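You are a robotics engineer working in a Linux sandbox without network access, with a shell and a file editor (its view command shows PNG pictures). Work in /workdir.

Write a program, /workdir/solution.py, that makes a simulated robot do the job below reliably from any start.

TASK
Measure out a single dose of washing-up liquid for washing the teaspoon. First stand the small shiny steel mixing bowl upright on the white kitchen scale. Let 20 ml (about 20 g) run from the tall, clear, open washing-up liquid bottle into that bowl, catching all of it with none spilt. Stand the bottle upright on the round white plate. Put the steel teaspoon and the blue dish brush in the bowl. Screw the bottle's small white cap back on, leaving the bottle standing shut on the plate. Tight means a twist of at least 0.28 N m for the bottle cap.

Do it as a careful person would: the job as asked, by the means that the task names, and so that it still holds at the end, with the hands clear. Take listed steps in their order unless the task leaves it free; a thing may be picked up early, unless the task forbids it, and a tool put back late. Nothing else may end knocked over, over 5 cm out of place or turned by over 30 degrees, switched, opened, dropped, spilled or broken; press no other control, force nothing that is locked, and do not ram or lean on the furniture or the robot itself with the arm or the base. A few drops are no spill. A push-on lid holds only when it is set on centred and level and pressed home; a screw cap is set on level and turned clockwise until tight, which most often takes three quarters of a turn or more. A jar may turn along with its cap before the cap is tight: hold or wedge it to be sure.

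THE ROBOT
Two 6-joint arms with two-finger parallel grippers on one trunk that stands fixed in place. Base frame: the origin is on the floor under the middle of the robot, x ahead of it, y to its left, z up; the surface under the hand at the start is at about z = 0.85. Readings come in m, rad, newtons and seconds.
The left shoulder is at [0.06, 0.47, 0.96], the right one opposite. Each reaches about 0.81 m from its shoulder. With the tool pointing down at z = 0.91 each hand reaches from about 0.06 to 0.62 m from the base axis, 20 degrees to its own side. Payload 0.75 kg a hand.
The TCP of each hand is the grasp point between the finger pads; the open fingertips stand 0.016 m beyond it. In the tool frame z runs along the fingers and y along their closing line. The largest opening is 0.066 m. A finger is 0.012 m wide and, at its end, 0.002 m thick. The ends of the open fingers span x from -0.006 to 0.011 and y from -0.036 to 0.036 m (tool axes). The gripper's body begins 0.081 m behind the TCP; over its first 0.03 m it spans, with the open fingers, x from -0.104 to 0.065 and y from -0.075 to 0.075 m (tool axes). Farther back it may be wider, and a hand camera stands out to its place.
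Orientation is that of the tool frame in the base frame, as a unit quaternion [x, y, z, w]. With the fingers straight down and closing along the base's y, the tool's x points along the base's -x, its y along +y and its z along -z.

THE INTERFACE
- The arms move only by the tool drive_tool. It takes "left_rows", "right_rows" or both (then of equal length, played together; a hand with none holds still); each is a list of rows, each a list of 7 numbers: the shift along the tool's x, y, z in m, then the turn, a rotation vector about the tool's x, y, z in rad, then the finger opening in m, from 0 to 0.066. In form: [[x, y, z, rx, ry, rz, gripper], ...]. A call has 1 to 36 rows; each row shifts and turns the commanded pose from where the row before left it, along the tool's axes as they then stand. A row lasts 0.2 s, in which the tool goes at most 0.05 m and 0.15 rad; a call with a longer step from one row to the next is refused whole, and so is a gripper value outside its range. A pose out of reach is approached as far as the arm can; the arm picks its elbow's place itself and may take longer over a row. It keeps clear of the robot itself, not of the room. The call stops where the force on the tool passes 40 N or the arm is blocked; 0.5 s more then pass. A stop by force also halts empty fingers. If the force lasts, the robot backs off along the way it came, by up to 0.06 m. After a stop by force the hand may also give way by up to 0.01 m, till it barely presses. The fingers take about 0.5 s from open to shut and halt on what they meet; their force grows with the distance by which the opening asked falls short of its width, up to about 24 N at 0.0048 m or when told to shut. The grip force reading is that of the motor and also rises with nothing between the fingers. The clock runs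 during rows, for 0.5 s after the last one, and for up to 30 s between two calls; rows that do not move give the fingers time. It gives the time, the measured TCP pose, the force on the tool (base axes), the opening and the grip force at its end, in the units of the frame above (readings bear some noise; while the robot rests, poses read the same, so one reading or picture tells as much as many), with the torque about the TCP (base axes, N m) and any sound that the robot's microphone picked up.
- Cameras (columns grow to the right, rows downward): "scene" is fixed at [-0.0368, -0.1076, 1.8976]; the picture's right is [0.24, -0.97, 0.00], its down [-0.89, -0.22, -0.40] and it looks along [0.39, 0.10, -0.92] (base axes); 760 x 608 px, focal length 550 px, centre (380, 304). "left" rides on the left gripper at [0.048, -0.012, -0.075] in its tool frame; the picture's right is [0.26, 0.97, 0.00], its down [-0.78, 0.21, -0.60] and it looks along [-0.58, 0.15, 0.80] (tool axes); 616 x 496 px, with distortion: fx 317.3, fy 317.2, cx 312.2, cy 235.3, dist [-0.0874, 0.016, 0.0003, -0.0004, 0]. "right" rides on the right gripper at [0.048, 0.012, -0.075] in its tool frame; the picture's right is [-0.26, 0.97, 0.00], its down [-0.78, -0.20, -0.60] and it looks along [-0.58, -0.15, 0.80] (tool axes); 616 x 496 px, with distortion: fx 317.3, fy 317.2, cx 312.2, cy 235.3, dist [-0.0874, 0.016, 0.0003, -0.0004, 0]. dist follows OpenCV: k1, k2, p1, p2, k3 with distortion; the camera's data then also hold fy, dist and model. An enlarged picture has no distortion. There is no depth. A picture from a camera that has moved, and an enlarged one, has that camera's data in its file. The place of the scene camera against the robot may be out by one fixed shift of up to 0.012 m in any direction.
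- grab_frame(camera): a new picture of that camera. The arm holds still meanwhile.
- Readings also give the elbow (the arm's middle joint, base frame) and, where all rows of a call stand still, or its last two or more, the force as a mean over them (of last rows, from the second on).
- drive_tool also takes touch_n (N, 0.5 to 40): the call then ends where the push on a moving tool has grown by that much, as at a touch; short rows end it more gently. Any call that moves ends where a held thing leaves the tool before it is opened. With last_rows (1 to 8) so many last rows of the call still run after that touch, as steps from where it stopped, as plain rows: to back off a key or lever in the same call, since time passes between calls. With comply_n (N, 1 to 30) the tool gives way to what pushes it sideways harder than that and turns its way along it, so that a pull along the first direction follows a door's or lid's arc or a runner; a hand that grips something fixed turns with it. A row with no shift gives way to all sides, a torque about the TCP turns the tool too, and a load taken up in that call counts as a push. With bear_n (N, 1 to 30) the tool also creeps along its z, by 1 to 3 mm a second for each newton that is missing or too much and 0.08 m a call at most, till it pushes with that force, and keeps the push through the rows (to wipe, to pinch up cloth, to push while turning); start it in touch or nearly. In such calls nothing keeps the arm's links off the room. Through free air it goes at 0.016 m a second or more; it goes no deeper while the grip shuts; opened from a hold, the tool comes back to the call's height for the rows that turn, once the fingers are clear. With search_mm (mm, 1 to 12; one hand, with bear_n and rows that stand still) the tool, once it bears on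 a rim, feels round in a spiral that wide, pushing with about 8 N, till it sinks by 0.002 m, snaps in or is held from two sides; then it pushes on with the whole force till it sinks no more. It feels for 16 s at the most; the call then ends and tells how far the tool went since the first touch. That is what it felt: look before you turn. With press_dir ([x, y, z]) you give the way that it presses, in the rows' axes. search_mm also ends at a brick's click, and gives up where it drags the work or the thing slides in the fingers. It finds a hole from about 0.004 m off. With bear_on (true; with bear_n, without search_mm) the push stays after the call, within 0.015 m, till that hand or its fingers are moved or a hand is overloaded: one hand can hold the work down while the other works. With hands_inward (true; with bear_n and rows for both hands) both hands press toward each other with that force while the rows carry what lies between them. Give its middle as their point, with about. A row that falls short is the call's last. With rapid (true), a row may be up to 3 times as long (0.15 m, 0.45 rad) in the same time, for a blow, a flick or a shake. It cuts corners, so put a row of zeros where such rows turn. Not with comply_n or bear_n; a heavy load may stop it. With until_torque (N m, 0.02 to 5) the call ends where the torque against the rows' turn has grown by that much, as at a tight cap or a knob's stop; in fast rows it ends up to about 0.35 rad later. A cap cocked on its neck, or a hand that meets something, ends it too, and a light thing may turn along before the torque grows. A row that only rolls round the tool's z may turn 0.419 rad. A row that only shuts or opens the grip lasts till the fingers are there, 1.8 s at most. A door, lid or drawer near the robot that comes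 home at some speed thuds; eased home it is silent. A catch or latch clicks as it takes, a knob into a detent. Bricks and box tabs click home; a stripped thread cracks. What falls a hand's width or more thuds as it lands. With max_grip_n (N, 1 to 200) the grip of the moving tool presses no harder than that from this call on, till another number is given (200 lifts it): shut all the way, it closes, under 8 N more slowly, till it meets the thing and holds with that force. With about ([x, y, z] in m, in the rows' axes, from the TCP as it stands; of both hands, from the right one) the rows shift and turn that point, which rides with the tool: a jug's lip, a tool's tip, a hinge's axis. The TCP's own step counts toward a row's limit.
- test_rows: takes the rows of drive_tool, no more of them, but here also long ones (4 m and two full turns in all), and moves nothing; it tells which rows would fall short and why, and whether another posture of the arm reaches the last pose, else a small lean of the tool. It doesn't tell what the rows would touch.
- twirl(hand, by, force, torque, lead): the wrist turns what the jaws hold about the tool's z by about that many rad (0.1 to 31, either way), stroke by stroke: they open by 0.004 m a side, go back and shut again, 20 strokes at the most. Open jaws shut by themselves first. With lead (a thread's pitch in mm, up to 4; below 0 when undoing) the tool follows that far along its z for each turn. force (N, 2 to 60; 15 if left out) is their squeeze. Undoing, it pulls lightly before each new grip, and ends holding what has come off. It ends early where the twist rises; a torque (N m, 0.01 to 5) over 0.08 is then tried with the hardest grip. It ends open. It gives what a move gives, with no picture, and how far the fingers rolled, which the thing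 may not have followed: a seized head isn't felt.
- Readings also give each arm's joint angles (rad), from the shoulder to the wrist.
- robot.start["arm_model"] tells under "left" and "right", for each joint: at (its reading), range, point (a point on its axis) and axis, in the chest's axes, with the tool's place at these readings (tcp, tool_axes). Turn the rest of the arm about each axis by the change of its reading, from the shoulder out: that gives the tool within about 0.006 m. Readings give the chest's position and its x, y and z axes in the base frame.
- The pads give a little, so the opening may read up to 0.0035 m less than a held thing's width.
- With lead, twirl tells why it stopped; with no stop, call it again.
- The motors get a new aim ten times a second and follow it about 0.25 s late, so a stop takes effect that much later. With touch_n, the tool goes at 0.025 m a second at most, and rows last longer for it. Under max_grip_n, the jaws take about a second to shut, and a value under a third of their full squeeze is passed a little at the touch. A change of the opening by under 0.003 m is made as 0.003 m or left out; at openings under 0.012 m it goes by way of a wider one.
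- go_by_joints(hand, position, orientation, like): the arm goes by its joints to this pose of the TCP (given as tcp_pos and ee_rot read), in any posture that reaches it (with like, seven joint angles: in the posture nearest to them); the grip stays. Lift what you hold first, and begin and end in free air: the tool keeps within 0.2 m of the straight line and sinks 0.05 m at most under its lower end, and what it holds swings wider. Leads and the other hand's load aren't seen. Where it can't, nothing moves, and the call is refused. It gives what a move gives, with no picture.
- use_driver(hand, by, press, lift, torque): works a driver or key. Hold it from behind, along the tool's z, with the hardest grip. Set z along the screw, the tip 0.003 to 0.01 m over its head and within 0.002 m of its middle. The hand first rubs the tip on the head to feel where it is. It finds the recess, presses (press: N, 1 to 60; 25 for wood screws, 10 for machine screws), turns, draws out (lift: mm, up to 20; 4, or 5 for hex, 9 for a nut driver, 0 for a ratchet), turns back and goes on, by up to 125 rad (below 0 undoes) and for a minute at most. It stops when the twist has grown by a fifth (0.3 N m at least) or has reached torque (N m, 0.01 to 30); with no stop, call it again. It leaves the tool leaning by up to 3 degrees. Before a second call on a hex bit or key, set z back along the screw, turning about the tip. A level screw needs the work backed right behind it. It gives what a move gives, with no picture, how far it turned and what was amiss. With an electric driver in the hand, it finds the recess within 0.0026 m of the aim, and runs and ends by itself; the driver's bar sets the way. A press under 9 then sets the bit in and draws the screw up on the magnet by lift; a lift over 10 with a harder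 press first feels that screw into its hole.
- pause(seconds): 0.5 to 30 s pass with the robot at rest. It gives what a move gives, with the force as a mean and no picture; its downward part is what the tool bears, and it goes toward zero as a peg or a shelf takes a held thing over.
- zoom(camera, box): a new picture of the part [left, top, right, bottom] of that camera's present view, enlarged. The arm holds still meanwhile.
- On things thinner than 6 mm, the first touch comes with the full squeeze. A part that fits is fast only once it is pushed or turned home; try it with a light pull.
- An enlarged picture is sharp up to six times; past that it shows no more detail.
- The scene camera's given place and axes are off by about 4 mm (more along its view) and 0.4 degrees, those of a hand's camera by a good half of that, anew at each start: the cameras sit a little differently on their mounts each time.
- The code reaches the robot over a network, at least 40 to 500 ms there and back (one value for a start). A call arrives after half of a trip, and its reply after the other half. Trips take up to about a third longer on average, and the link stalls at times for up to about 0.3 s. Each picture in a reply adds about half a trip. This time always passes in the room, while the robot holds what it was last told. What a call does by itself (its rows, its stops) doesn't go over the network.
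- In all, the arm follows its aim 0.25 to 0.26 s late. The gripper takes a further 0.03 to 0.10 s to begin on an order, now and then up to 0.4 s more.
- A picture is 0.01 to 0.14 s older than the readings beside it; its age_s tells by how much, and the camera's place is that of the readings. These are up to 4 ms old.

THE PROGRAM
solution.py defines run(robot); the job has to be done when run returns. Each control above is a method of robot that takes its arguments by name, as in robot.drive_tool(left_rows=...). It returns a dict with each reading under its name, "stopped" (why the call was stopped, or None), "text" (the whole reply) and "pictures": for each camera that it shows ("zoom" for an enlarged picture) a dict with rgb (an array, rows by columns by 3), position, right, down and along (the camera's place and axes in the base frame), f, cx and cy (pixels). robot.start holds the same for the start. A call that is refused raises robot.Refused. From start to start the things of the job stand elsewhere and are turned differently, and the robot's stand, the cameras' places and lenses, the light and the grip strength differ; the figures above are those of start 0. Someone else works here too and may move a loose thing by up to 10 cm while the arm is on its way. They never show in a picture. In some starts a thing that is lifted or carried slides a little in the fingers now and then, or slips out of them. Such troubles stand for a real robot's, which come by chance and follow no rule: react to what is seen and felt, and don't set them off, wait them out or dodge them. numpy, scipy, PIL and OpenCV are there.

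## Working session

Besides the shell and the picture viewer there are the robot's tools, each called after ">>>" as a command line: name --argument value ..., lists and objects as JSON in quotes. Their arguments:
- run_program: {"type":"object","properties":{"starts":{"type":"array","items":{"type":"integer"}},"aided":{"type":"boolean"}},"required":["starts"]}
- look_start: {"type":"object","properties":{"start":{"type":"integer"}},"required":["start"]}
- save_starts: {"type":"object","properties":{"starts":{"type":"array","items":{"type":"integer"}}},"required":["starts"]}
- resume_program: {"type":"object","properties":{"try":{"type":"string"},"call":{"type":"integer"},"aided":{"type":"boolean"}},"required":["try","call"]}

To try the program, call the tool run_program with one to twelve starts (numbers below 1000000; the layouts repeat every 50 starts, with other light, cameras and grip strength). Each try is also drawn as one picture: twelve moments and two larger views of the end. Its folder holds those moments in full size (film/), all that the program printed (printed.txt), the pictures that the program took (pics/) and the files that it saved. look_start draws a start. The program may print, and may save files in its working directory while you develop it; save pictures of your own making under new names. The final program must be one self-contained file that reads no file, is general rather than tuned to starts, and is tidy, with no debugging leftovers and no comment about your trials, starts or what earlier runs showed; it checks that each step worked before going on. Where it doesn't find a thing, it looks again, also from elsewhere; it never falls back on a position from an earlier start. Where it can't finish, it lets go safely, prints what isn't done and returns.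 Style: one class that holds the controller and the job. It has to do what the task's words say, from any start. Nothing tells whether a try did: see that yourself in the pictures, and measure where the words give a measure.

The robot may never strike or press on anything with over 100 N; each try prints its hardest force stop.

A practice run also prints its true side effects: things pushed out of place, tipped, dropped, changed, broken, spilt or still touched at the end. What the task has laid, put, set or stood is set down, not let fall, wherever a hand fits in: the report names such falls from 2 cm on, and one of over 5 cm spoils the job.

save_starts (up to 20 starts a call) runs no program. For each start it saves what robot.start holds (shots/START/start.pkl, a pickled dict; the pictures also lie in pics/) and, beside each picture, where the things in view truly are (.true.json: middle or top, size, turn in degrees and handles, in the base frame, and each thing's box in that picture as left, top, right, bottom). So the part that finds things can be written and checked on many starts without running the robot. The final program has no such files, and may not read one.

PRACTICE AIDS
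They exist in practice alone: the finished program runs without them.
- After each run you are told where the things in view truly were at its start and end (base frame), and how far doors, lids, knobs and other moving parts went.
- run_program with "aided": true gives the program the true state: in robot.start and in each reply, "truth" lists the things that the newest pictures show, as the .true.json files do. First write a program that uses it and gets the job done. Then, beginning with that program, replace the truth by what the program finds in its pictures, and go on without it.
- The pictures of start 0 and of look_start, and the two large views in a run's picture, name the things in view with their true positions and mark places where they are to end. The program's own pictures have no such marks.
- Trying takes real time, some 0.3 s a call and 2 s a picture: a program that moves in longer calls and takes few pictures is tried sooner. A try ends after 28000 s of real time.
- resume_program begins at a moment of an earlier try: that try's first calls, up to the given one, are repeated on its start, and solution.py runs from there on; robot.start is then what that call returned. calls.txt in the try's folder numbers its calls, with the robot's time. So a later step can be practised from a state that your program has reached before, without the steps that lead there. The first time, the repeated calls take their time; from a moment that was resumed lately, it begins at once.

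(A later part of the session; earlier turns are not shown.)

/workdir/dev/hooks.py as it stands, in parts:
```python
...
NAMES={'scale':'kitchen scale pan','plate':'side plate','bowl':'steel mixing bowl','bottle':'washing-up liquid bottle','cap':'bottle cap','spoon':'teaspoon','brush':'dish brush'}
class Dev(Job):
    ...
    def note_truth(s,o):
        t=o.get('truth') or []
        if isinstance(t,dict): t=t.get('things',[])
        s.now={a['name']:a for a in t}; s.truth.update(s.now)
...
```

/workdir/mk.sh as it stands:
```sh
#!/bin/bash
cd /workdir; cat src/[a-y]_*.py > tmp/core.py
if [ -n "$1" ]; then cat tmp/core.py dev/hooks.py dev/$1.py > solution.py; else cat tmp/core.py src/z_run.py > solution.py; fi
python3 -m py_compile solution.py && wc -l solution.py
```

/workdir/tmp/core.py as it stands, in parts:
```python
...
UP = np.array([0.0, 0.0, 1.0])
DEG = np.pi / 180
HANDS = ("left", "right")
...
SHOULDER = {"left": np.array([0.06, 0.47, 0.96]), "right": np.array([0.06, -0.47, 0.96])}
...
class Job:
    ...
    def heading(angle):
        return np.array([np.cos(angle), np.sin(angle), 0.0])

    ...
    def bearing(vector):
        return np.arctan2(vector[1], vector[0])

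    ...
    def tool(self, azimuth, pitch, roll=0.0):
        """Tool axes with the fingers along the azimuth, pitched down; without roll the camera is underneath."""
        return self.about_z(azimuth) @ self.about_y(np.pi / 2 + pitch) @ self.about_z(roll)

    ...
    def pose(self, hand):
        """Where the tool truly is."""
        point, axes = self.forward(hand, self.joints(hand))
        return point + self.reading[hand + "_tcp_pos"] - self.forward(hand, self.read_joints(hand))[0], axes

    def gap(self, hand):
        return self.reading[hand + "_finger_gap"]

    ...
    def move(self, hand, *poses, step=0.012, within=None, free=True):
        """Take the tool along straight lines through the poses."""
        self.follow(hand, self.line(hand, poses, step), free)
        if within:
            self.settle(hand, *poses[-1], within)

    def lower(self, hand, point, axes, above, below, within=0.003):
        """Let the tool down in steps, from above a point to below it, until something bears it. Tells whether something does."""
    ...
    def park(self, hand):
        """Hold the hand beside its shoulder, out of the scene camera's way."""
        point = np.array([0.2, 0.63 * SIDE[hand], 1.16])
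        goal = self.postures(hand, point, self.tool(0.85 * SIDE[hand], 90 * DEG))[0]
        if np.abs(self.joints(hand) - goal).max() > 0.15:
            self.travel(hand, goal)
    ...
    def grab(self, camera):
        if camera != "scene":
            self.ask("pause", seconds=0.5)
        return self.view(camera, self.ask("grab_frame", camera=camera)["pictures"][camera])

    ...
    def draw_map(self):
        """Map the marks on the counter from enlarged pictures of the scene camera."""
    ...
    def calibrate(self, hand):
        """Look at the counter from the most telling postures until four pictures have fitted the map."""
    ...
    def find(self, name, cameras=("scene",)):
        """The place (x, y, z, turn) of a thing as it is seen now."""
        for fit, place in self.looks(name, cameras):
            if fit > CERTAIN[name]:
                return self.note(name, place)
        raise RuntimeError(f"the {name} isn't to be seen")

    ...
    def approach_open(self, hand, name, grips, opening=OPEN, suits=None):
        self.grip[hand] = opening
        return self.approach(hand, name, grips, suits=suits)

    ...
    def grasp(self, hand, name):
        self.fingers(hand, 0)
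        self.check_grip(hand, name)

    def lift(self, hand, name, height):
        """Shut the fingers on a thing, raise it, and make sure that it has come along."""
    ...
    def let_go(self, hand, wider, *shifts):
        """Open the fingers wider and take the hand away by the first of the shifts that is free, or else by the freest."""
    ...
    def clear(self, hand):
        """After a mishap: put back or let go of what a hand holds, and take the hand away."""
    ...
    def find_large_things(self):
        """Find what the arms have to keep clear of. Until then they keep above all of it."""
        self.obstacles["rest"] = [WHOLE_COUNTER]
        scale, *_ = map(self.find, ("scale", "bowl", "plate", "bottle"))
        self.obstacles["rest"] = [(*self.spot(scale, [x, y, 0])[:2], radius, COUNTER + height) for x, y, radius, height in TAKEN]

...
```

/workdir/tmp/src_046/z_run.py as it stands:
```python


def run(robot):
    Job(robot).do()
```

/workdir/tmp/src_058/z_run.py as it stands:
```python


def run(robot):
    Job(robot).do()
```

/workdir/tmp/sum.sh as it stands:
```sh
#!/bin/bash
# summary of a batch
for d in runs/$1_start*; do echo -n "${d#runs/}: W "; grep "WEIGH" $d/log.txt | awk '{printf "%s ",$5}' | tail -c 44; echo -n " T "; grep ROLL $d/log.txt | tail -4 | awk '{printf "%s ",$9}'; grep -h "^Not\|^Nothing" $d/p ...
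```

>>> run_program --starts '[224,226,113,115,138,56,251,253,255,259,262,266]' --aided true

```text
start 224: the program ran to its end; ended at 635 s after 387 calls; force stops 0; side effects: none; picture: runs/058_start224/film.png
truly, at the start (base frame, m): steel mixing bowl middle [0.51, 0.28, 0.9], turned -90.0 degrees; kitchen scale pan top [0.568, 0.07, 0.868], turned -90.0 degrees; washing-up liquid bottle middle [0.593, -0.101, 0.997], turned 143.0 degrees; side plate middle [0.394, -0.283, 0.86], turned -18.0 degrees; teaspoon middle [0.341, -0.024, 0.857], turned -154.0 degrees; dish brush middle [0.331, 0.161, 0.87], turned -94.0 degrees; wire brush middle [0.595, 0.419, 0.87], turned -86.0 degrees; faceted glass middle [0.62, -0.61, 0.895], turned -90.0 degrees
truly, at the end (base frame, m): steel mixing bowl middle [0.567, 0.065, 0.918], turned -93.0 degrees; washing-up liquid bottle middle [0.393, -0.275, 1.003], turned -64.0 degrees; side plate middle [0.392, -0.281, 0.86], turned -25.0 degrees; teaspoon middle [0.585, 0.063, 0.899], turned -171.0 degrees; dish brush middle [0.596, 0.021, 0.952], turned 115.0 degrees; bottle cap middle [0.393, -0.275, 1.152], turned 162.0 degrees
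truly, parts that move: kitchen scale tare button slides from 0 (shut) to 2 (open) mm: -0 at the start, -0 to -0 on the way, -0 at the end; left hot plate heat dial turns from 210 (shut) to 0 (open) degrees: 210 at the start, 210 to 210 on the way, 210 at the end; right hot plate heat dial turns from 210 (shut) to 0 (open) degrees: 210 at the start, 210 to 210 on the way, 210 at the end; timer dial turns from 0 (shut) to 355 (open) degrees: 0 at the start, 0 to 0 on the way, 0 at the end
g 287 173 stop@330 spiral

start 226: the program ran to its end; ended at 665 s after 418 calls; force stops 0; side effects: none; picture: runs/058_start226/film.png
truly, at the start (base frame, m): steel mixing bowl middle [0.56, 0.33, 0.9], turned -90.0 degrees; kitchen scale pan top [0.618, 0.12, 0.868], turned -90.0 degrees; washing-up liquid bottle middle [0.596, -0.08, 0.997], turned 104.0 degrees; side plate middle [0.42, -0.326, 0.86], turned 177.0 degrees; teaspoon middle [0.367, 0.013, 0.857], turned 104.0 degrees; dish brush middle [0.402, 0.31, 0.87], turned -89.0 degrees
truly, at the end (base frame, m): steel mixing bowl middle [0.624, 0.133, 0.918], turned -82.0 degrees; kitchen scale pan top [0.618, 0.12, 0.868], turned -90.0 degrees; washing-up liquid bottle middle [0.424, -0.323, 1.003], turned -69.0 degrees; side plate middle [0.421, -0.323, 0.86], turned 175.0 degrees; teaspoon middle [0.64, 0.118, 0.899], turned 110.0 degrees; dish brush middle [0.674, 0.148, 0.952], turned -163.0 degrees; bottle cap middle [0.424, -0.323, 1.152], turned 167.0 degrees
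truly, parts that move: kitchen scale tare button slides from 0 (shut) to 2 (open) mm: -0 at the start, -0 to -0 on the way, -0 at the end; left hot plate heat dial turns from 210 (shut) to 0 (open) degrees: 210 at the start, 210 to 210 on the way, 210 at the end; right hot plate heat dial turns from 210 (shut) to 0 (open) degrees: 210 at the start, 210 to 210 on the way, 210 at the end; kettle switch turns from 0 (shut) to 14 (open) degrees: 0 at the start, 0 to 0 on the way, 0 at the end; kettle lid turns from 0 (shut) to 82 (open) degrees: -0 at the start, -0 to -0 on the way, -0 at the end; timer dial turns from 0 (shut) to 355 (open) degrees: 0 at the start, 0 to 0 on the way, 0 at the end
g 286 173 search:bowl/scene

start 113: the program ran to its end; ended at 1618 s after 1364 calls; force stops 0; side effects: plate was pushed out of place; picture: runs/058_start113/film.png
truly, at the start (base frame, m): steel mixing bowl middle [0.56, 0.28, 0.9], turned -90.0 degrees; kitchen scale pan top [0.618, 0.07, 0.868], turned -90.0 degrees; washing-up liquid bottle middle [0.49, -0.09, 0.997], turned -82.0 degrees; side plate middle [0.498, -0.395, 0.86], turned 108.0 degrees; teaspoon middle [0.39, -0.018, 0.857], turned -136.0 degrees; dish brush middle [0.392, 0.187, 0.87], turned 88.0 degrees
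truly, at the end (base frame, m): steel mixing bowl middle [0.724, 0.178, 0.909], turned -43.0 degrees; kitchen scale pan top [0.618, 0.07, 0.868], turned -90.0 degrees; washing-up liquid bottle middle [0.493, -0.091, 0.997], turned -81.0 degrees; side plate middle [0.383, -0.253, 0.86], turned 99.0 degrees; teaspoon middle [0.39, -0.018, 0.857], turned -136.0 degrees; dish brush middle [0.392, 0.187, 0.87], turned 88.0 degrees
truly, parts that move: kitchen scale tare button slides from 0 (shut) to 2 (open) mm: -0 at the start, -0 to -0 on the way, -0 at the end; left hot plate heat dial turns from 210 (shut) to 0 (open) degrees: 210 at the start, 210 to 210 on the way, 210 at the end; right hot plate heat dial turns from 210 (shut) to 0 (open) degrees: 210 at the start, 210 to 210 on the way, 210 at the end; kettle switch turns from 0 (shut) to 14 (open) degrees: 0 at the start, 0 to 0 on the way, 0 at the end
Not done: stand the bowl on the scale, as the bowl isn't to be seen.
Not done: dose the liquid, as the left arm has no way to do it.
Not done: stand the bottle on the plate, as the right arm has no way to do it.
Not done: put the spoon in the bowl, as the dose has to come first.
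Not done: put the brush in the bowl, as the dose has to come first.
Not done: screw the cap on, as the right arm has no way to do it.
Not done: slide the plate back, as the right arm has no way to do it.
g None None search:bowl/scene search:bowl/scene search:bowl/scene search:bowl/scene search:bowl/scene search:bowl/scene search:bowl/left search:bowl/left search:bowl/left search:bowl/left search:bowl/right search:bowl/left search:bowl/right search:bowl/right search:bowl/right stand_bowl@219:the bowl isn't to be seen search:bowl/scene search:bowl/scene search:bowl/scene search:bowl/scene search:bowl/scene sear

start 115: the program ran to its end; ended at 658 s after 447 calls; force stops 0; side effects: none; picture: runs/058_start115/film.png
truly, at the start (base frame, m): steel mixing bowl middle [0.51, 0.28, 0.9], turned -90.0 degrees; kitchen scale pan top [0.568, 0.07, 0.868], turned -90.0 degrees; washing-up liquid bottle middle [0.609, -0.098, 0.997], turned -106.0 degrees; side plate middle [0.388, -0.315, 0.86], turned 14.0 degrees; teaspoon middle [0.394, -0.086, 0.857], turned -26.0 degrees; dish brush middle [0.359, 0.349, 0.87], turned 87.0 degrees; wire brush middle [0.595, 0.419, 0.87], turned -86.0 degrees; faceted glass middle [0.62, -0.61, 0.895], turned -90.0 degrees
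truly, at the end (base frame, m): steel mixing bowl middle [0.565, 0.067, 0.918], turned -94.0 degrees; washing-up liquid bottle middle [0.385, -0.312, 1.003], turned 126.0 degrees; side plate middle [0.386, -0.312, 0.86], turned 6.0 degrees; teaspoon middle [0.545, 0.068, 0.899], turned -21.0 degrees; dish brush middle [0.591, 0.022, 0.952], turned 116.0 degrees; bottle cap middle [0.385, -0.312, 1.152], turned -166.0 degrees
truly, parts that move: kitchen scale tare button slides from 0 (shut) to 2 (open) mm: -0 at the start, -0 to -0 on the way, -0 at the end; left hot plate heat dial turns from 210 (shut) to 0 (open) degrees: 210 at the start, 210 to 210 on the way, 210 at the end; right hot plate heat dial turns from 210 (shut) to 0 (open) degrees: 210 at the start, 210 to 210 on the way, 210 at the end; timer dial turns from 0 (shut) to 355 (open) degrees: 0 at the start, 0 to 0 on the way, 0 at the end
g 286 173 dose@123:the bottle has slid in the fingers stop@294 put_brush_in@294:the left arm was stopped in row 8 (left hand): the

start 138: the program ran to its end; ended at 812 s after 530 calls; force stops 0; side effects: none; picture: runs/058_start138/film.png
truly, at the start (base frame, m): steel mixing bowl middle [0.51, 0.28, 0.9], turned -90.0 degrees; kitchen scale pan top [0.568, 0.07, 0.868], turned -90.0 degrees; washing-up liquid bottle middle [0.584, -0.162, 0.997], turned 16.0 degrees; side plate middle [0.383, -0.32, 0.86], turned 88.0 degrees; teaspoon middle [0.349, 0.004, 0.857], turned -103.0 degrees; dish brush middle [0.35, 0.23, 0.87], turned -90.0 degrees; wire brush middle [0.595, 0.419, 0.87], turned -86.0 degrees; faceted glass middle [0.62, -0.61, 0.895], turned -90.0 degrees
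truly, at the end (base frame, m): steel mixing bowl middle [0.563, 0.067, 0.918], turned -95.0 degrees; washing-up liquid bottle middle [0.38, -0.328, 1.003], turned 106.0 degrees; side plate middle [0.385, -0.32, 0.86], turned 86.0 degrees; teaspoon middle [0.574, 0.082, 0.899], turned -117.0 degrees; dish brush middle [0.613, 0.05, 0.953], turned 171.0 degrees; bottle cap middle [0.38, -0.328, 1.152], turned -179.0 degrees
truly, parts that move: kitchen scale tare button slides from 0 (shut) to 2 (open) mm: -0 at the start, -0 to -0 on the way, -0 at the end; left hot plate heat dial turns from 210 (shut) to 0 (open) degrees: 210 at the start, 210 to 210 on the way, 210 at the end; right hot plate heat dial turns from 210 (shut) to 0 (open) degrees: 210 at the start, 210 to 210 on the way, 210 at the end; timer dial turns from 0 (shut) to 355 (open) degrees: 0 at the start, 0 to 0 on the way, 0 at the end; spray bottle trigger turns from 0 (shut) to 20 (open) degrees: -0 at the start, -0 to -0 on the way, -0 at the end
g 287 173 stand_bowl@63:the bowl has slid in the fingers stand_bowl@97:the bowl has slid in the fingers dose@197:the bottle has slid in the fingers dose@232:the bottle has slid in the fingers stop@466 spiral

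start 56: the program ran to its end; ended at 602 s after 389 calls; force stops 1, the hardest at 40 N; side effects: none; picture: runs/058_start56/film.png
truly, at the start (base frame, m): steel mixing bowl middle [0.51, 0.33, 0.9], turned -90.0 degrees; kitchen scale pan top [0.568, 0.12, 0.868], turned -90.0 degrees; washing-up liquid bottle middle [0.43, -0.027, 0.997], turned -25.0 degrees; side plate middle [0.382, -0.205, 0.86], turned 164.0 degrees; teaspoon middle [0.347, 0.07, 0.857], turned -164.0 degrees; dish brush middle [0.359, 0.415, 0.87], turned -93.0 degrees; wire brush middle [0.595, 0.469, 0.87], turned -86.0 degrees; faceted glass middle [0.62, -0.56, 0.895], turned -90.0 degrees
truly, at the end (base frame, m): steel mixing bowl middle [0.565, 0.119, 0.918], turned -87.0 degrees; kitchen scale pan top [0.568, 0.12, 0.868], turned -90.0 degrees; washing-up liquid bottle middle [0.367, -0.207, 1.003], turned 114.0 degrees; side plate middle [0.373, -0.218, 0.86], turned 159.0 degrees; teaspoon middle [0.582, 0.11, 0.899], turned 153.0 degrees; dish brush middle [0.615, 0.131, 0.953], turned -176.0 degrees
truly, parts that move: kitchen scale tare button slides from 0 (shut) to 2 (open) mm: -0 at the start, -0 to -0 on the way, -0 at the end; right hot plate heat dial turns from 210 (shut) to 0 (open) degrees: 210 at the start, 210 to 210 on the way, 210 at the end; kettle switch turns from 0 (shut) to 14 (open) degrees: 0 at the start, 0 to 0 on the way, 0 at the end; left hot plate heat dial turns from 210 (shut) to 0 (open) degrees: 210 at the start, 210 to 210 on the way, 210 at the end; timer dial turns from 0 (shut) to 355 (open) degrees: 0 at the start, 0 to 0 on the way, 0 at the end
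g 286 173 stop@250 stop@337 spiral

start 251: the program ran to its end; ended at 784 s after 523 calls; force stops 0; side effects: none; picture: runs/058_start251/film.png
truly, at the start (base frame, m): steel mixing bowl middle [0.56, 0.28, 0.9], turned -90.0 degrees; kitchen scale pan top [0.618, 0.07, 0.868], turned -90.0 degrees; washing-up liquid bottle middle [0.663, -0.125, 0.997], turned -166.0 degrees; side plate middle [0.504, -0.39, 0.86], turned -83.0 degrees; teaspoon middle [0.386, -0.039, 0.857], turned 48.0 degrees; dish brush middle [0.367, 0.188, 0.87], turned -88.0 degrees
truly, at the end (base frame, m): steel mixing bowl middle [0.608, 0.072, 0.918], turned -102.0 degrees; washing-up liquid bottle middle [0.5, -0.391, 1.003], turned -67.0 degrees; side plate middle [0.506, -0.387, 0.86], turned -84.0 degrees; teaspoon middle [0.613, 0.05, 0.9], turned 129.0 degrees; dish brush middle [0.657, 0.065, 0.955], turned -176.0 degrees; bottle cap middle [0.5, -0.391, 1.152], turned 168.0 degrees
truly, parts that move: kitchen scale tare button slides from 0 (shut) to 2 (open) mm: -0 at the start, -0 to -0 on the way, -0 at the end; left hot plate heat dial turns from 210 (shut) to 0 (open) degrees: 210 at the start, 210 to 210 on the way, 210 at the end; right hot plate heat dial turns from 210 (shut) to 0 (open) degrees: 210 at the start, 210 to 210 on the way, 210 at the end; timer dial turns from 0 (shut) to 355 (open) degrees: 0 at the start, 0 to 0 on the way, 0 at the end
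g 287 173 stand_bowl@119:the bowl has slid in the fingers stand_bowl@151:the bowl has slid in the fingers

start 253: the program ran to its end; ended at 596 s after 387 calls; force stops 0; side effects: none; picture: runs/058_start253/film.png
truly, at the start (base frame, m): steel mixing bowl middle [0.51, 0.28, 0.9], turned -90.0 degrees; kitchen scale pan top [0.568, 0.07, 0.868], turned -90.0 degrees; washing-up liquid bottle middle [0.477, -0.082, 0.997], turned -17.0 degrees; side plate middle [0.389, -0.347, 0.86], turned 33.0 degrees; teaspoon middle [0.348, -0.08, 0.857], turned 149.0 degrees; dish brush middle [0.35, 0.23, 0.87], turned -90.0 degrees; wire brush middle [0.595, 0.419, 0.87], turned -86.0 degrees; faceted glass middle [0.62, -0.61, 0.895], turned -90.0 degrees
truly, at the end (base frame, m): steel mixing bowl middle [0.568, 0.061, 0.918], turned -93.0 degrees; washing-up liquid bottle middle [0.39, -0.344, 1.003], turned 112.0 degrees; side plate middle [0.389, -0.343, 0.86], turned 32.0 degrees; teaspoon middle [0.582, 0.047, 0.899], turned 150.0 degrees; dish brush middle [0.616, 0.042, 0.955], turned 170.0 degrees; bottle cap middle [0.39, -0.344, 1.152], turned 174.0 degrees
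truly, parts that move: kitchen scale tare button slides from 0 (shut) to 2 (open) mm: -0 at the start, -0 to -0 on the way, -0 at the end; left hot plate heat dial turns from 210 (shut) to 0 (open) degrees: 210 at the start, 210 to 210 on the way, 210 at the end; right hot plate heat dial turns from 210 (shut) to 0 (open) degrees: 210 at the start, 210 to 210 on the way, 210 at the end; timer dial turns from 0 (shut) to 355 (open) degrees: 0 at the start, 0 to 0 on the way, 0 at the end
g 286 173

start 255: the program ran to its end; ended at 636 s after 405 calls; force stops 0; side effects: none; picture: runs/058_start255/film.png
truly, at the start (base frame, m): steel mixing bowl middle [0.51, 0.33, 0.9], turned -90.0 degrees; kitchen scale pan top [0.568, 0.12, 0.868], turned -90.0 degrees; washing-up liquid bottle middle [0.475, -0.071, 0.997], turned 12.0 degrees; side plate middle [0.377, -0.279, 0.86], turned 95.0 degrees; teaspoon middle [0.365, -0.012, 0.857], turned -109.0 degrees; dish brush middle [0.324, 0.368, 0.87], turned 80.0 degrees; wire brush middle [0.595, 0.469, 0.87], turned -86.0 degrees; faceted glass middle [0.62, -0.56, 0.895], turned -90.0 degrees
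truly, at the end (base frame, m): steel mixing bowl middle [0.568, 0.121, 0.918], turned -88.0 degrees; kitchen scale pan top [0.568, 0.12, 0.868], turned -90.0 degrees; washing-up liquid bottle middle [0.374, -0.268, 1.003], turned 116.0 degrees; side plate middle [0.375, -0.277, 0.86], turned 92.0 degrees; teaspoon middle [0.557, 0.128, 0.899], turned -45.0 degrees; dish brush middle [0.598, 0.076, 0.949], turned 107.0 degrees; bottle cap middle [0.374, -0.268, 1.152], turned 157.0 degrees
truly, parts that move: kitchen scale tare button slides from 0 (shut) to 2 (open) mm: -0 at the start, -0 to -0 on the way, -0 at the end; left hot plate heat dial turns from 210 (shut) to 0 (open) degrees: 210 at the start, 210 to 210 on the way, 210 at the end; spray bottle trigger turns from 0 (shut) to 20 (open) degrees: -0 at the start, -0 to -0 on the way, -0 at the end; right hot plate heat dial turns from 210 (shut) to 0 (open) degrees: 210 at the start, 210 to 210 on the way, 210 at the end; kettle switch turns from 0 (shut) to 14 (open) degrees: 0 at the start, 0 to 0 on the way, 0 at the end; timer dial turns from 0 (shut) to 355 (open) degrees: 0 at the start, 0 to 0 on the way, 0 at the end
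g 287 173

start 259: the program ran to its end; ended at 588 s after 370 calls; force stops 1, the hardest at 40 N; side effects: none; picture: runs/058_start259/film.png
truly, at the start (base frame, m): steel mixing bowl middle [0.51, 0.38, 0.9], turned -90.0 degrees; kitchen scale pan top [0.568, 0.17, 0.868], turned -90.0 degrees; washing-up liquid bottle middle [0.448, -0.045, 0.997], turned 119.0 degrees; side plate middle [0.383, -0.247, 0.86], turned -99.0 degrees; teaspoon middle [0.314, 0.069, 0.857], turned -95.0 degrees; dish brush middle [0.336, 0.294, 0.87], turned 74.0 degrees; wire brush middle [0.595, 0.519, 0.87], turned -86.0 degrees; faceted glass middle [0.62, -0.51, 0.895], turned -90.0 degrees
truly, at the end (base frame, m): steel mixing bowl middle [0.571, 0.183, 0.918], turned -82.0 degrees; kitchen scale pan top [0.568, 0.17, 0.868], turned -90.0 degrees; washing-up liquid bottle middle [0.381, -0.251, 1.003], turned -61.0 degrees; side plate middle [0.383, -0.247, 0.86], turned -99.0 degrees; teaspoon middle [0.566, 0.193, 0.899], turned -58.0 degrees; dish brush middle [0.605, 0.141, 0.955], turned 106.0 degrees; bottle cap middle [0.381, -0.251, 1.152], turned 161.0 degrees
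truly, parts that move: kitchen scale tare button slides from 0 (shut) to 2 (open) mm: -0 at the start, -0 to -0 on the way, -0 at the end; left hot plate heat dial turns from 210 (shut) to 0 (open) degrees: 210 at the start, 210 to 210 on the way, 210 at the end; spray bottle trigger turns from 0 (shut) to 20 (open) degrees: -0 at the start, -0 to -0 on the way, -0 at the end; right hot plate heat dial turns from 210 (shut) to 0 (open) degrees: 210 at the start, 210 to 210 on the way, 210 at the end; kettle switch turns from 0 (shut) to 14 (open) degrees: 0 at the start, 0 to 0 on the way, 0 at the end; timer dial turns from 0 (shut) to 355 (open) degrees: 0 at the start, 0 to 0 on the way, 0 at the end
g 286 173 stop@235 stop@320 spiral

start 262: the program ran to its end; ended at 662 s after 393 calls; force stops 0; side effects: none; picture: runs/058_start262/film.png
truly, at the start (base frame, m): steel mixing bowl middle [0.51, 0.33, 0.9], turned -90.0 degrees; kitchen scale pan top [0.568, 0.12, 0.868], turned -90.0 degrees; washing-up liquid bottle middle [0.441, -0.039, 0.997], turned 106.0 degrees; side plate middle [0.384, -0.267, 0.86], turned 5.0 degrees; teaspoon middle [0.33, 0.012, 0.857], turned -61.0 degrees; dish brush middle [0.35, 0.28, 0.87], turned -90.0 degrees; wire brush middle [0.595, 0.469, 0.87], turned -86.0 degrees; faceted glass middle [0.62, -0.56, 0.895], turned -90.0 degrees
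truly, at the end (base frame, m): steel mixing bowl middle [0.571, 0.131, 0.918], turned -85.0 degrees; kitchen scale pan top [0.568, 0.12, 0.868], turned -90.0 degrees; washing-up liquid bottle middle [0.368, -0.247, 1.003], turned -66.0 degrees; side plate middle [0.37, -0.247, 0.86], turned -4.0 degrees; teaspoon middle [0.572, 0.146, 0.899], turned -59.0 degrees; dish brush middle [0.623, 0.146, 0.953], turned -158.0 degrees; bottle cap middle [0.368, -0.247, 1.152], turned 141.0 degrees
truly, parts that move: kitchen scale tare button slides from 0 (shut) to 2 (open) mm: -0 at the start, -0 to -0 on the way, -0 at the end; left hot plate heat dial turns from 210 (shut) to 0 (open) degrees: 210 at the start, 210 to 210 on the way, 210 at the end; right hot plate heat dial turns from 210 (shut) to 0 (open) degrees: 210 at the start, 210 to 210 on the way, 210 at the end; kettle switch turns from 0 (shut) to 14 (open) degrees: 0 at the start, 0 to 0 on the way, 0 at the end; timer dial turns from 0 (shut) to 355 (open) degrees: 0 at the start, 0 to 0 on the way, 0 at the end
g 288 173 search:bowl/scene

start 266: the program ran to its end; ended at 595 s after 408 calls; force stops 0; side effects: teaspoon was let fall 2 cm into its place; picture: runs/058_start266/film.png
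truly, at the start (base frame, m): steel mixing bowl middle [0.56, 0.28, 0.9], turned -90.0 degrees; kitchen scale pan top [0.618, 0.07, 0.868], turned -90.0 degrees; washing-up liquid bottle middle [0.403, -0.171, 0.997], turned 52.0 degrees; side plate middle [0.466, -0.345, 0.86], turned 87.0 degrees; teaspoon middle [0.369, -0.005, 0.857], turned -98.0 degrees; dish brush middle [0.4, 0.23, 0.87], turned -90.0 degrees
truly, at the end (base frame, m): steel mixing bowl middle [0.625, 0.072, 0.918], turned -106.0 degrees; washing-up liquid bottle middle [0.46, -0.349, 1.003], turned 106.0 degrees; side plate middle [0.465, -0.343, 0.86], turned 79.0 degrees; teaspoon middle [0.637, 0.086, 0.898], turned -126.0 degrees; dish brush middle [0.636, 0.018, 0.953], turned 116.0 degrees; bottle cap middle [0.46, -0.349, 1.152], turned -169.0 degrees
truly, parts that move: kitchen scale tare button slides from 0 (shut) to 2 (open) mm: -0 at the start, -0 to -0 on the way, -0 at the end; right hot plate heat dial turns from 210 (shut) to 0 (open) degrees: 210 at the start, 210 to 210 on the way, 210 at the end; left hot plate heat dial turns from 210 (shut) to 0 (open) degrees: 210 at the start, 210 to 210 on the way, 210 at the end; timer dial turns from 0 (shut) to 355 (open) degrees: 0 at the start, 0 to 0 on the way, 0 at the end
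g 287 173
```

```bash
cd /workdir; tmp/sum.sh 058 | cut -c1-110; awk '/STEP stand_bowl/{f=1} f' runs/058_start113/log.txt | head -36 | sed 's/ q \[.*F /F /' | cut -c1-160; for s in 138 251; do awk '/STEP stand_bowl/{f=1} /STEP prepare/{f=0} f' runs/058_start$s/log.txt | awk '/gap/{for(i=1;i<=NF;i++) if($i=="gap"&&$(i+1)<0.03) printf "%.1f ",$(i+1)*1000} /MISHAP/{printf "! "} /LOCATE bowl scene/{printf "\n%s %s %s %s %s: ",$8,$10,$11,$12,$13}'; echo; done
```

```text
058_start113: W  T Not done: stand the bowl on the scale, as the bowl isn't to be seen. Not done: dose the liq
058_start115: W 173 173 177 182 185 188 192 192 216 216 286  T 0.41 0.44 0.48 0.60 
058_start138: W 173 173 176 179 182 185 190 193 193 217 287  T 0.28 0.42 0.51 0.56 
058_start224: W 173 179 184 187 190 191 191 193 193 217 287  T 0.30 0.43 0.46 0.55 
058_start226: W 173 173 177 181 186 187 190 192 192 216 286  T 0.29 0.38 0.37 0.55 
058_start251: W 173 173 175 178 182 186 190 193 193 217 287  T 0.53 0.48 0.44 0.58 
058_start253: W 173 173 175 178 182 186 189 192 192 216 286  T 0.24 0.54 0.53 0.57 
058_start255: W 173 173 175 179 182 185 188 193 193 217 287  T 0.38 0.45 0.47 0.54 
058_start259: W 173 174 178 181 184 188 190 192 192 216 286  T 0.47 0.59 0.57 0.68 
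058_start262: W 173 173 176 180 184 187 191 193 194 217 288  T 0.55 0.52 0.56 0.70 
058_start266: W 173 173 173 177 182 185 191 193 193 217 287  T 0.32 0.40 0.47 0.54 
058_start56: W 173 173 173 180 185 188 190 192 192 216 286  T 0.53 0.22 0.35 0.49 
[55 94.0 r184] ==== STEP stand_bowl
[56 94.0 r185] LOCATE bowl scene fit 0.76 OK [ 0.5581  0.2841  0.85   -0.    ] moved 0.0 off [-1.9  4.1]  v056_scene.pkl 1.3s
[57 94.0 r187] LOCATE scale scene fit 0.89 OK [0.6181 0.0762 0.85   0.01  ] moved 0.0 off [0.1 6.2]  v057_scene.pkl 1.5s
[57 94.0 r187]   choose cost 0.34 best 0.34 126 q [ 0.49  0.06  1.77 -0.36  1.08 -1.53] room 0.018 0.1s
[58 118.6 r190]   drive 23 l p [0.4585 0.3297 0.9985] err [ 2.5 -2.   3.3] [ 0.  -0.9 -0. ]F [2.0, -1.9, 7.1] T [0.05, 0.26, 0.15] gap 0.0500 0
[60 119.8 r192] LOCATE bowl left fit 0.56 OK [ 0.5581  0.2853  0.85   -0.    ] moved 1.2 off [-1.9  5.3]  v060_left.pkl 0.1s
[61 122.2 r193]   drive 6 l p [0.4769 0.3382 0.9422] err [-0.6 -4.5  2.2] [-0.2 -0.4 -0.1]F [2.4, -1.6, 5.8] T [0.1, 0.29, 0.13] gap 0.0500 0
[62 123.1 r193]   drive 1 l p [0.478  0.3416 0.94  ] err [ 0.5 -1.1 -0.2] [-0.1 -0.2 -0.4]F [1.7, -2.3, 6.8] T [0.23, 0.21, 0.09] gap 0.0500 0
[63 124.6 r194]   fingers 0 l p [0.4777 0.3425 0.9381] F [-3.1, 1.1, 3.1] T [-0.03, -0.1, -0.03] gap 0.0100 33
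[64 126.4 r196]   drive 5 l p [0.4763 0.3421 0.993 ] err [-1.7  0.5 -2. ] [0.6 0.8 0.2]F [0.5, 1.2, -10.9] T [0.03, -0.14, -0.07] gap 0.0100 33
[64 126.4 r196]   choose cost 0.07 best 0.00 39 q [ 0.44  0.11  1.71 -0.35  1.08 -1.59] room 0.026 0.0s
[65 129.9 r199]   drive 14 l p [0.5616 0.1587 0.9974] err [-0.4  2.1  4.4] [ 0.4 -0.6  0.7]F [-20.6, 16.8, -3.9] T [-0.03, -0.4, 0.03] gap 0.0040 34
[66 131.2 r200]   drive 2 l p [0.5616 0.1534 0.978 ] err [-0.5 -3.1  2.1] [-0.2 -0.4 -0. ]F [0.6, -1.7, 7.3] T [0.12, -0.12, 0.0] gap 0.0044 33
[67 132.1 r201]   drive 1 l p [0.5598 0.1534 0.9763] err [-2.2 -2.8  0.8] [-0.2  0.3  0.1]F [-12.1, 7.9, 2.5] T [-0.25, -0.46, -0.06] gap 0.0044 33
[68 133.0 r202]   drive 1 l p [0.5611 0.1556 0.9737] err [-1.6 -1.4 -1.6] [ 0.3  0.3 -0.3]F [-22.4, 15.5, -2.7] T [-0.48, -0.28, -0.08] gap 0.0048 33
[69 134.0 r204]   drive 1 l p [0.5619 0.1555 0.9741] err [0.5 0.1 3.3] [ 0.1 -0.1 -0.2]F [3.3, -4.4, 5.3] T [-0.09, 0.29, -0.01] gap 0.0048 34
[70 134.9 r205]   drive 1 l p [0.5632 0.1552 0.9729] err [ 1.6 -0.4  4.9] [-0.1 -0.4  0.2]F [17.0, -13.4, 8.2] T [-0.14, 0.11, -0.01] gap 0.0048 33
[71 135.8 r206]   drive 1 l p [0.5641 0.1571 0.9684] err [2.4 1.3 3.1] [ 0.  -0.5  0.3]F [21.4, -16.4, 8.1] T [-0.13, 0.17, 0.08] gap 0.0048 33
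[72 136.8 r207]   drive 1 l p [0.5636 0.1578 0.9675] err [1.8 1.7 5. ] [-0.1 -0.6  0.5]F [19.9, -15.3, 8.1] T [-0.11, 0.14, 0.1] gap 0.0052 34
[73 137.7 r208]   drive 1 l p [0.5635 0.1582 0.9655] err [1.6 1.9 5.8] [-0.4 -1.   0.3]F [19.7, -15.2, 7.4] T [-0.05, 0.01, 0.11] gap 0.0052 33
[74 138.7 r209]   drive 1 l p [0.5635 0.1577 0.964 ] err [1.5 1.2 7.1] [-0.4 -1.   0.3]F [19.7, -15.1, 7.7] T [-0.1, 0.11, 0.12] gap 0.0052 32
[75 140.0 r210]   fingers 0.0402 l p [0.562  0.1595 0.9639] F [-13.5, 11.1, -6.0] T [-0.08, -0.29, -0.06] gap 0.0400 0
[76 141.9 r213]   drive 6 l p [0.5378 0.1582 1.017 ] err [-0.4  0.2 -1.9] [ 0.1  0.3 -0.2]F [-1.3, 1.4, -9.0] T [-0.14, -0.15, -0.07] gap 0.0400 0
[77 147.9 r224]   drive 26 l p [0.2017 0.6287 1.1579] err [ 1.7 -1.3 -2.1] [-1.3 -0.6 -0.6]F [7.6, 8.1, 9.2] T [0.27, -0.17, 0.0] gap 0.0400 0
[78 147.9 r225] LOCATE bowl scene fit 0.08 LOW [ 0.6064  0.0631  0.868  -0.3444] moved 20.6 off [-117.6 -114.9]  v078_scene.pkl 1.4s
[78 147.9 r225] SEARCH bowl scene None
[80 147.9 r230] LOCATE bowl scene fit 0.28 LOW [ 0.7243  0.1881  0.85   -0.    ] moved 3.2 off [ 0.3 10.1]  v080_scene.pkl 2.3s
[81 147.9 r231] LOCATE bowl scene fit 0.30 LOW [ 0.4919 -0.3739  0.85   -0.    ] moved 4.1 off [-232.1 -551.9]  v081_scene.pkl 1.5s
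[82 147.9 r232] LOCATE bowl scene fit 0.29 LOW [ 0.478  -0.3591  0.85   -0.    ] moved 4.1 off [-246.  -537.1]  v082_scene.pkl 0.9s
[83 147.9 r234] LOCATE bowl scene fit 0.26 LOW [ 0.7254  0.1904  0.85   -0.    ] moved 25.4 off [ 1.4 12.4]  v083_scene.pkl 1.6s
[84 147.9 r236] LOCATE bowl scene fit 0.12 LOW [ 0.5694  0.0526  0.868  -0.    ] moved 16.5 off [-154.6 -125.4]  v084_scene.pkl 1.8s
[85 147.9 r237] LOCATE bowl scene fit 0.12 LOW [ 0.5694  0.0729  0.868  -0.    ] moved 7.6 off [-154.6 -105.1]  v085_scene.pkl 1.5s
[86 147.9 r239] LOCATE bowl scene fit 0.12 LOW [ 0.5698  0.0766  0.868  -0.    ] moved 20.8 off [-154.2 -101.4]  v086_scene.pkl 1.8s
[86 147.9 r239] SEARCH bowl scene None
[88 147.9 r244] LOCATE bowl scene fit 0.28 LOW [ 0.7214  0.1924  0.85   -0.    ] moved 2.1 off [-2.6 14.4]  v088_scene.pkl 2.4s
[89 147.9 r245] LOCATE bowl scene fit 0.30 LOW [ 0.4919 -0.3739  0.85   -0.    ] moved 4.1 off [-232.1 -551.9]  v089_scene.pkl 1.5s

0.65 [ 0.5013 0.2803 0.85: 10.4 3.6 ! 3.6 3.6 3.6 3.6 3.6 3.6 3.6 3.6 3.6 3.6 4.0 4.0 4.0 4.4 4.4 4.4 4.4 4.8 4.8 4.8 5.2 
0.63 [ 0.5099 0.2717 0.85: 10.4 2.8 ! 2.8 2.8 2.8 2.8 2.8 2.8 2.8 2.8 2.8 2.8 2.8 2.8 2.8 2.8 2.8 2.8 3.2 3.2 3.6 3.6 3.2 
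0.64 [ 0.5098 0.2702 0.85: 10.4 10.4 10.4 10.4 10.4 10.4 10.4 10.4 10.4 10.4 10.4 10.4 10.4 10.4 10.4 10.4 10.4 
0.61 [ 0.5591 0.0692 0.868: 

0.86 [ 0.558 0.2868 0.85: 10.1 2.9 ! 2.6 2.6 2.6 2.6 2.6 2.6 2.6 2.6 2.6 2.6 2.6 2.6 2.6 2.6 2.6 2.6 2.6 2.6 2.9 3.1 3.1 
0.87 [ 0.5565 0.2841 0.85: 10.4 3.1 ! 3.1 3.1 3.1 3.1 3.1 3.1 3.1 3.1 3.1 3.1 3.1 3.1 3.1 3.1 3.1 3.1 3.1 3.4 3.4 3.6 3.6 3.6 
0.87 [0.5595 0.287 0.85 0.0036]: 10.4 10.4 10.4 3.1 3.1 3.1 3.1 
0.86 [ 0.6099 0.0807 0.868: 
```

View /workdir/runs/058_start113/film.png

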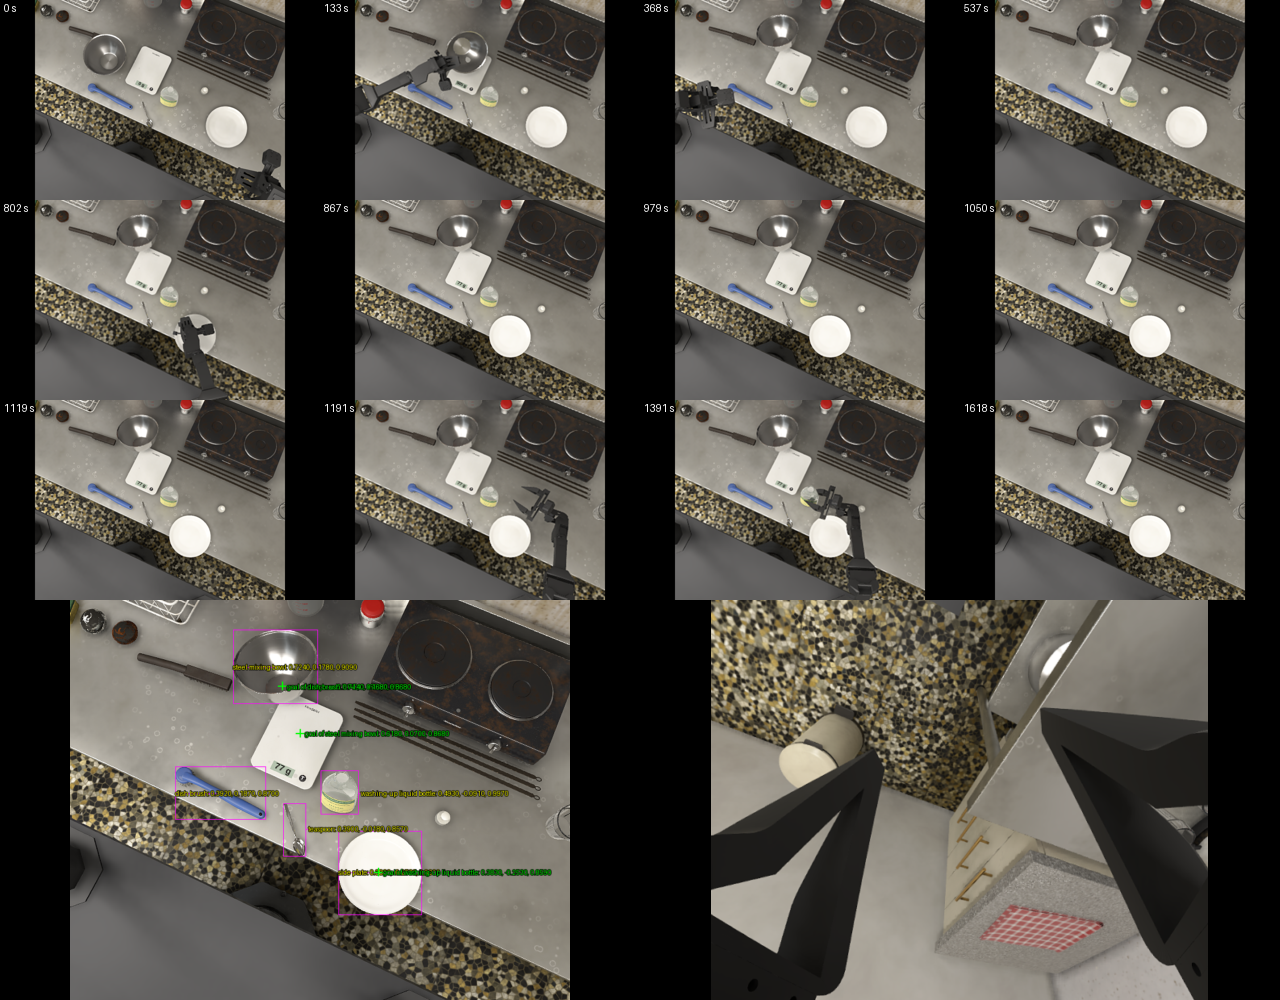

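```bash
cd /workdir && cat > dev/x21.py <<'EOF'
SLID={}
class Probe(Dev):
    def rel(s):
        s.grab('scene'); t=s.now.get(NAMES['bowl'])
        if not t: return None
        p,R=s.pose('left'); return np.array(t['centre'])-p,R,t['tilt']
    def cycle(s,H):
        def grips(bowl):
            toward=s.bearing(SHOULDER['left']-bowl[:3])
            for roll in (-np.pi/2,np.pi/2):
                axes=s.tool(toward+np.pi,(78-(0.09-H)*100)*DEG,roll); rim=np.interp(H,[0.06,0.09],[0.0945,0.099])*s.heading(toward)+H*UP
                yield 0,[(bowl[:3]+rim-(0.15-H)*axes[:,2],axes),(bowl[:3]+rim,axes)]
        s.find('bowl'); poses=s.approach_open('left','bowl',grips,0.05); s.move('left',*poses,within=0.002)
        s.grasp('left','bowl'); r0=s.rel(); g=[s.gap('left')]
        s.lift('left','bowl',0.075); p,R=s.pose('left'); out=[]
        def note():
            r=s.rel(); out.append('g%.1f'%(s.gap('left')*1e3)+(' ?' if r is None or r0 is None else ' d%s t%d'%(((r[0]-r0[0])*1e3).round().astype(int),r[2])))
        note()
        for k in range(2):
            s.move('left',(p+[-0.1,0.12,0],R),step=0.015); s.move('left',(p,R),step=0.015); note()
        print('H%d g%.1f |'%(H*1e3,g[0]*1e3),' | '.join(out))
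        p0,R0=s.taken_at['bowl']; s.move('left',(p0+0.02*UP,R0),free=False); s.lower('left',p0,R0,0.012,0.001); s.let_go('left',0.035,-(0.15-H)*R0[:,2])
    def do(s):
        for h in HANDS: s.park(h)
        s.find_large_things(); s.draw_map(); s.calibrate('left'); s.park('left'); s.find_large_things()
        s.note_truth(s.robot.start); first=int(s.robot.start['pictures']['scene']['rgb'].sum())%2
        for k in range(4):
            try: s.cycle((0.075,0.062)[(k+first)%2])
            except RuntimeError as e:
                print('X',e)
                try: s.clear('left')
                except RuntimeError: return
def run(robot):
    Probe(robot).do()
EOF
./mk.sh x21
```

```text
1849 solution.py
```

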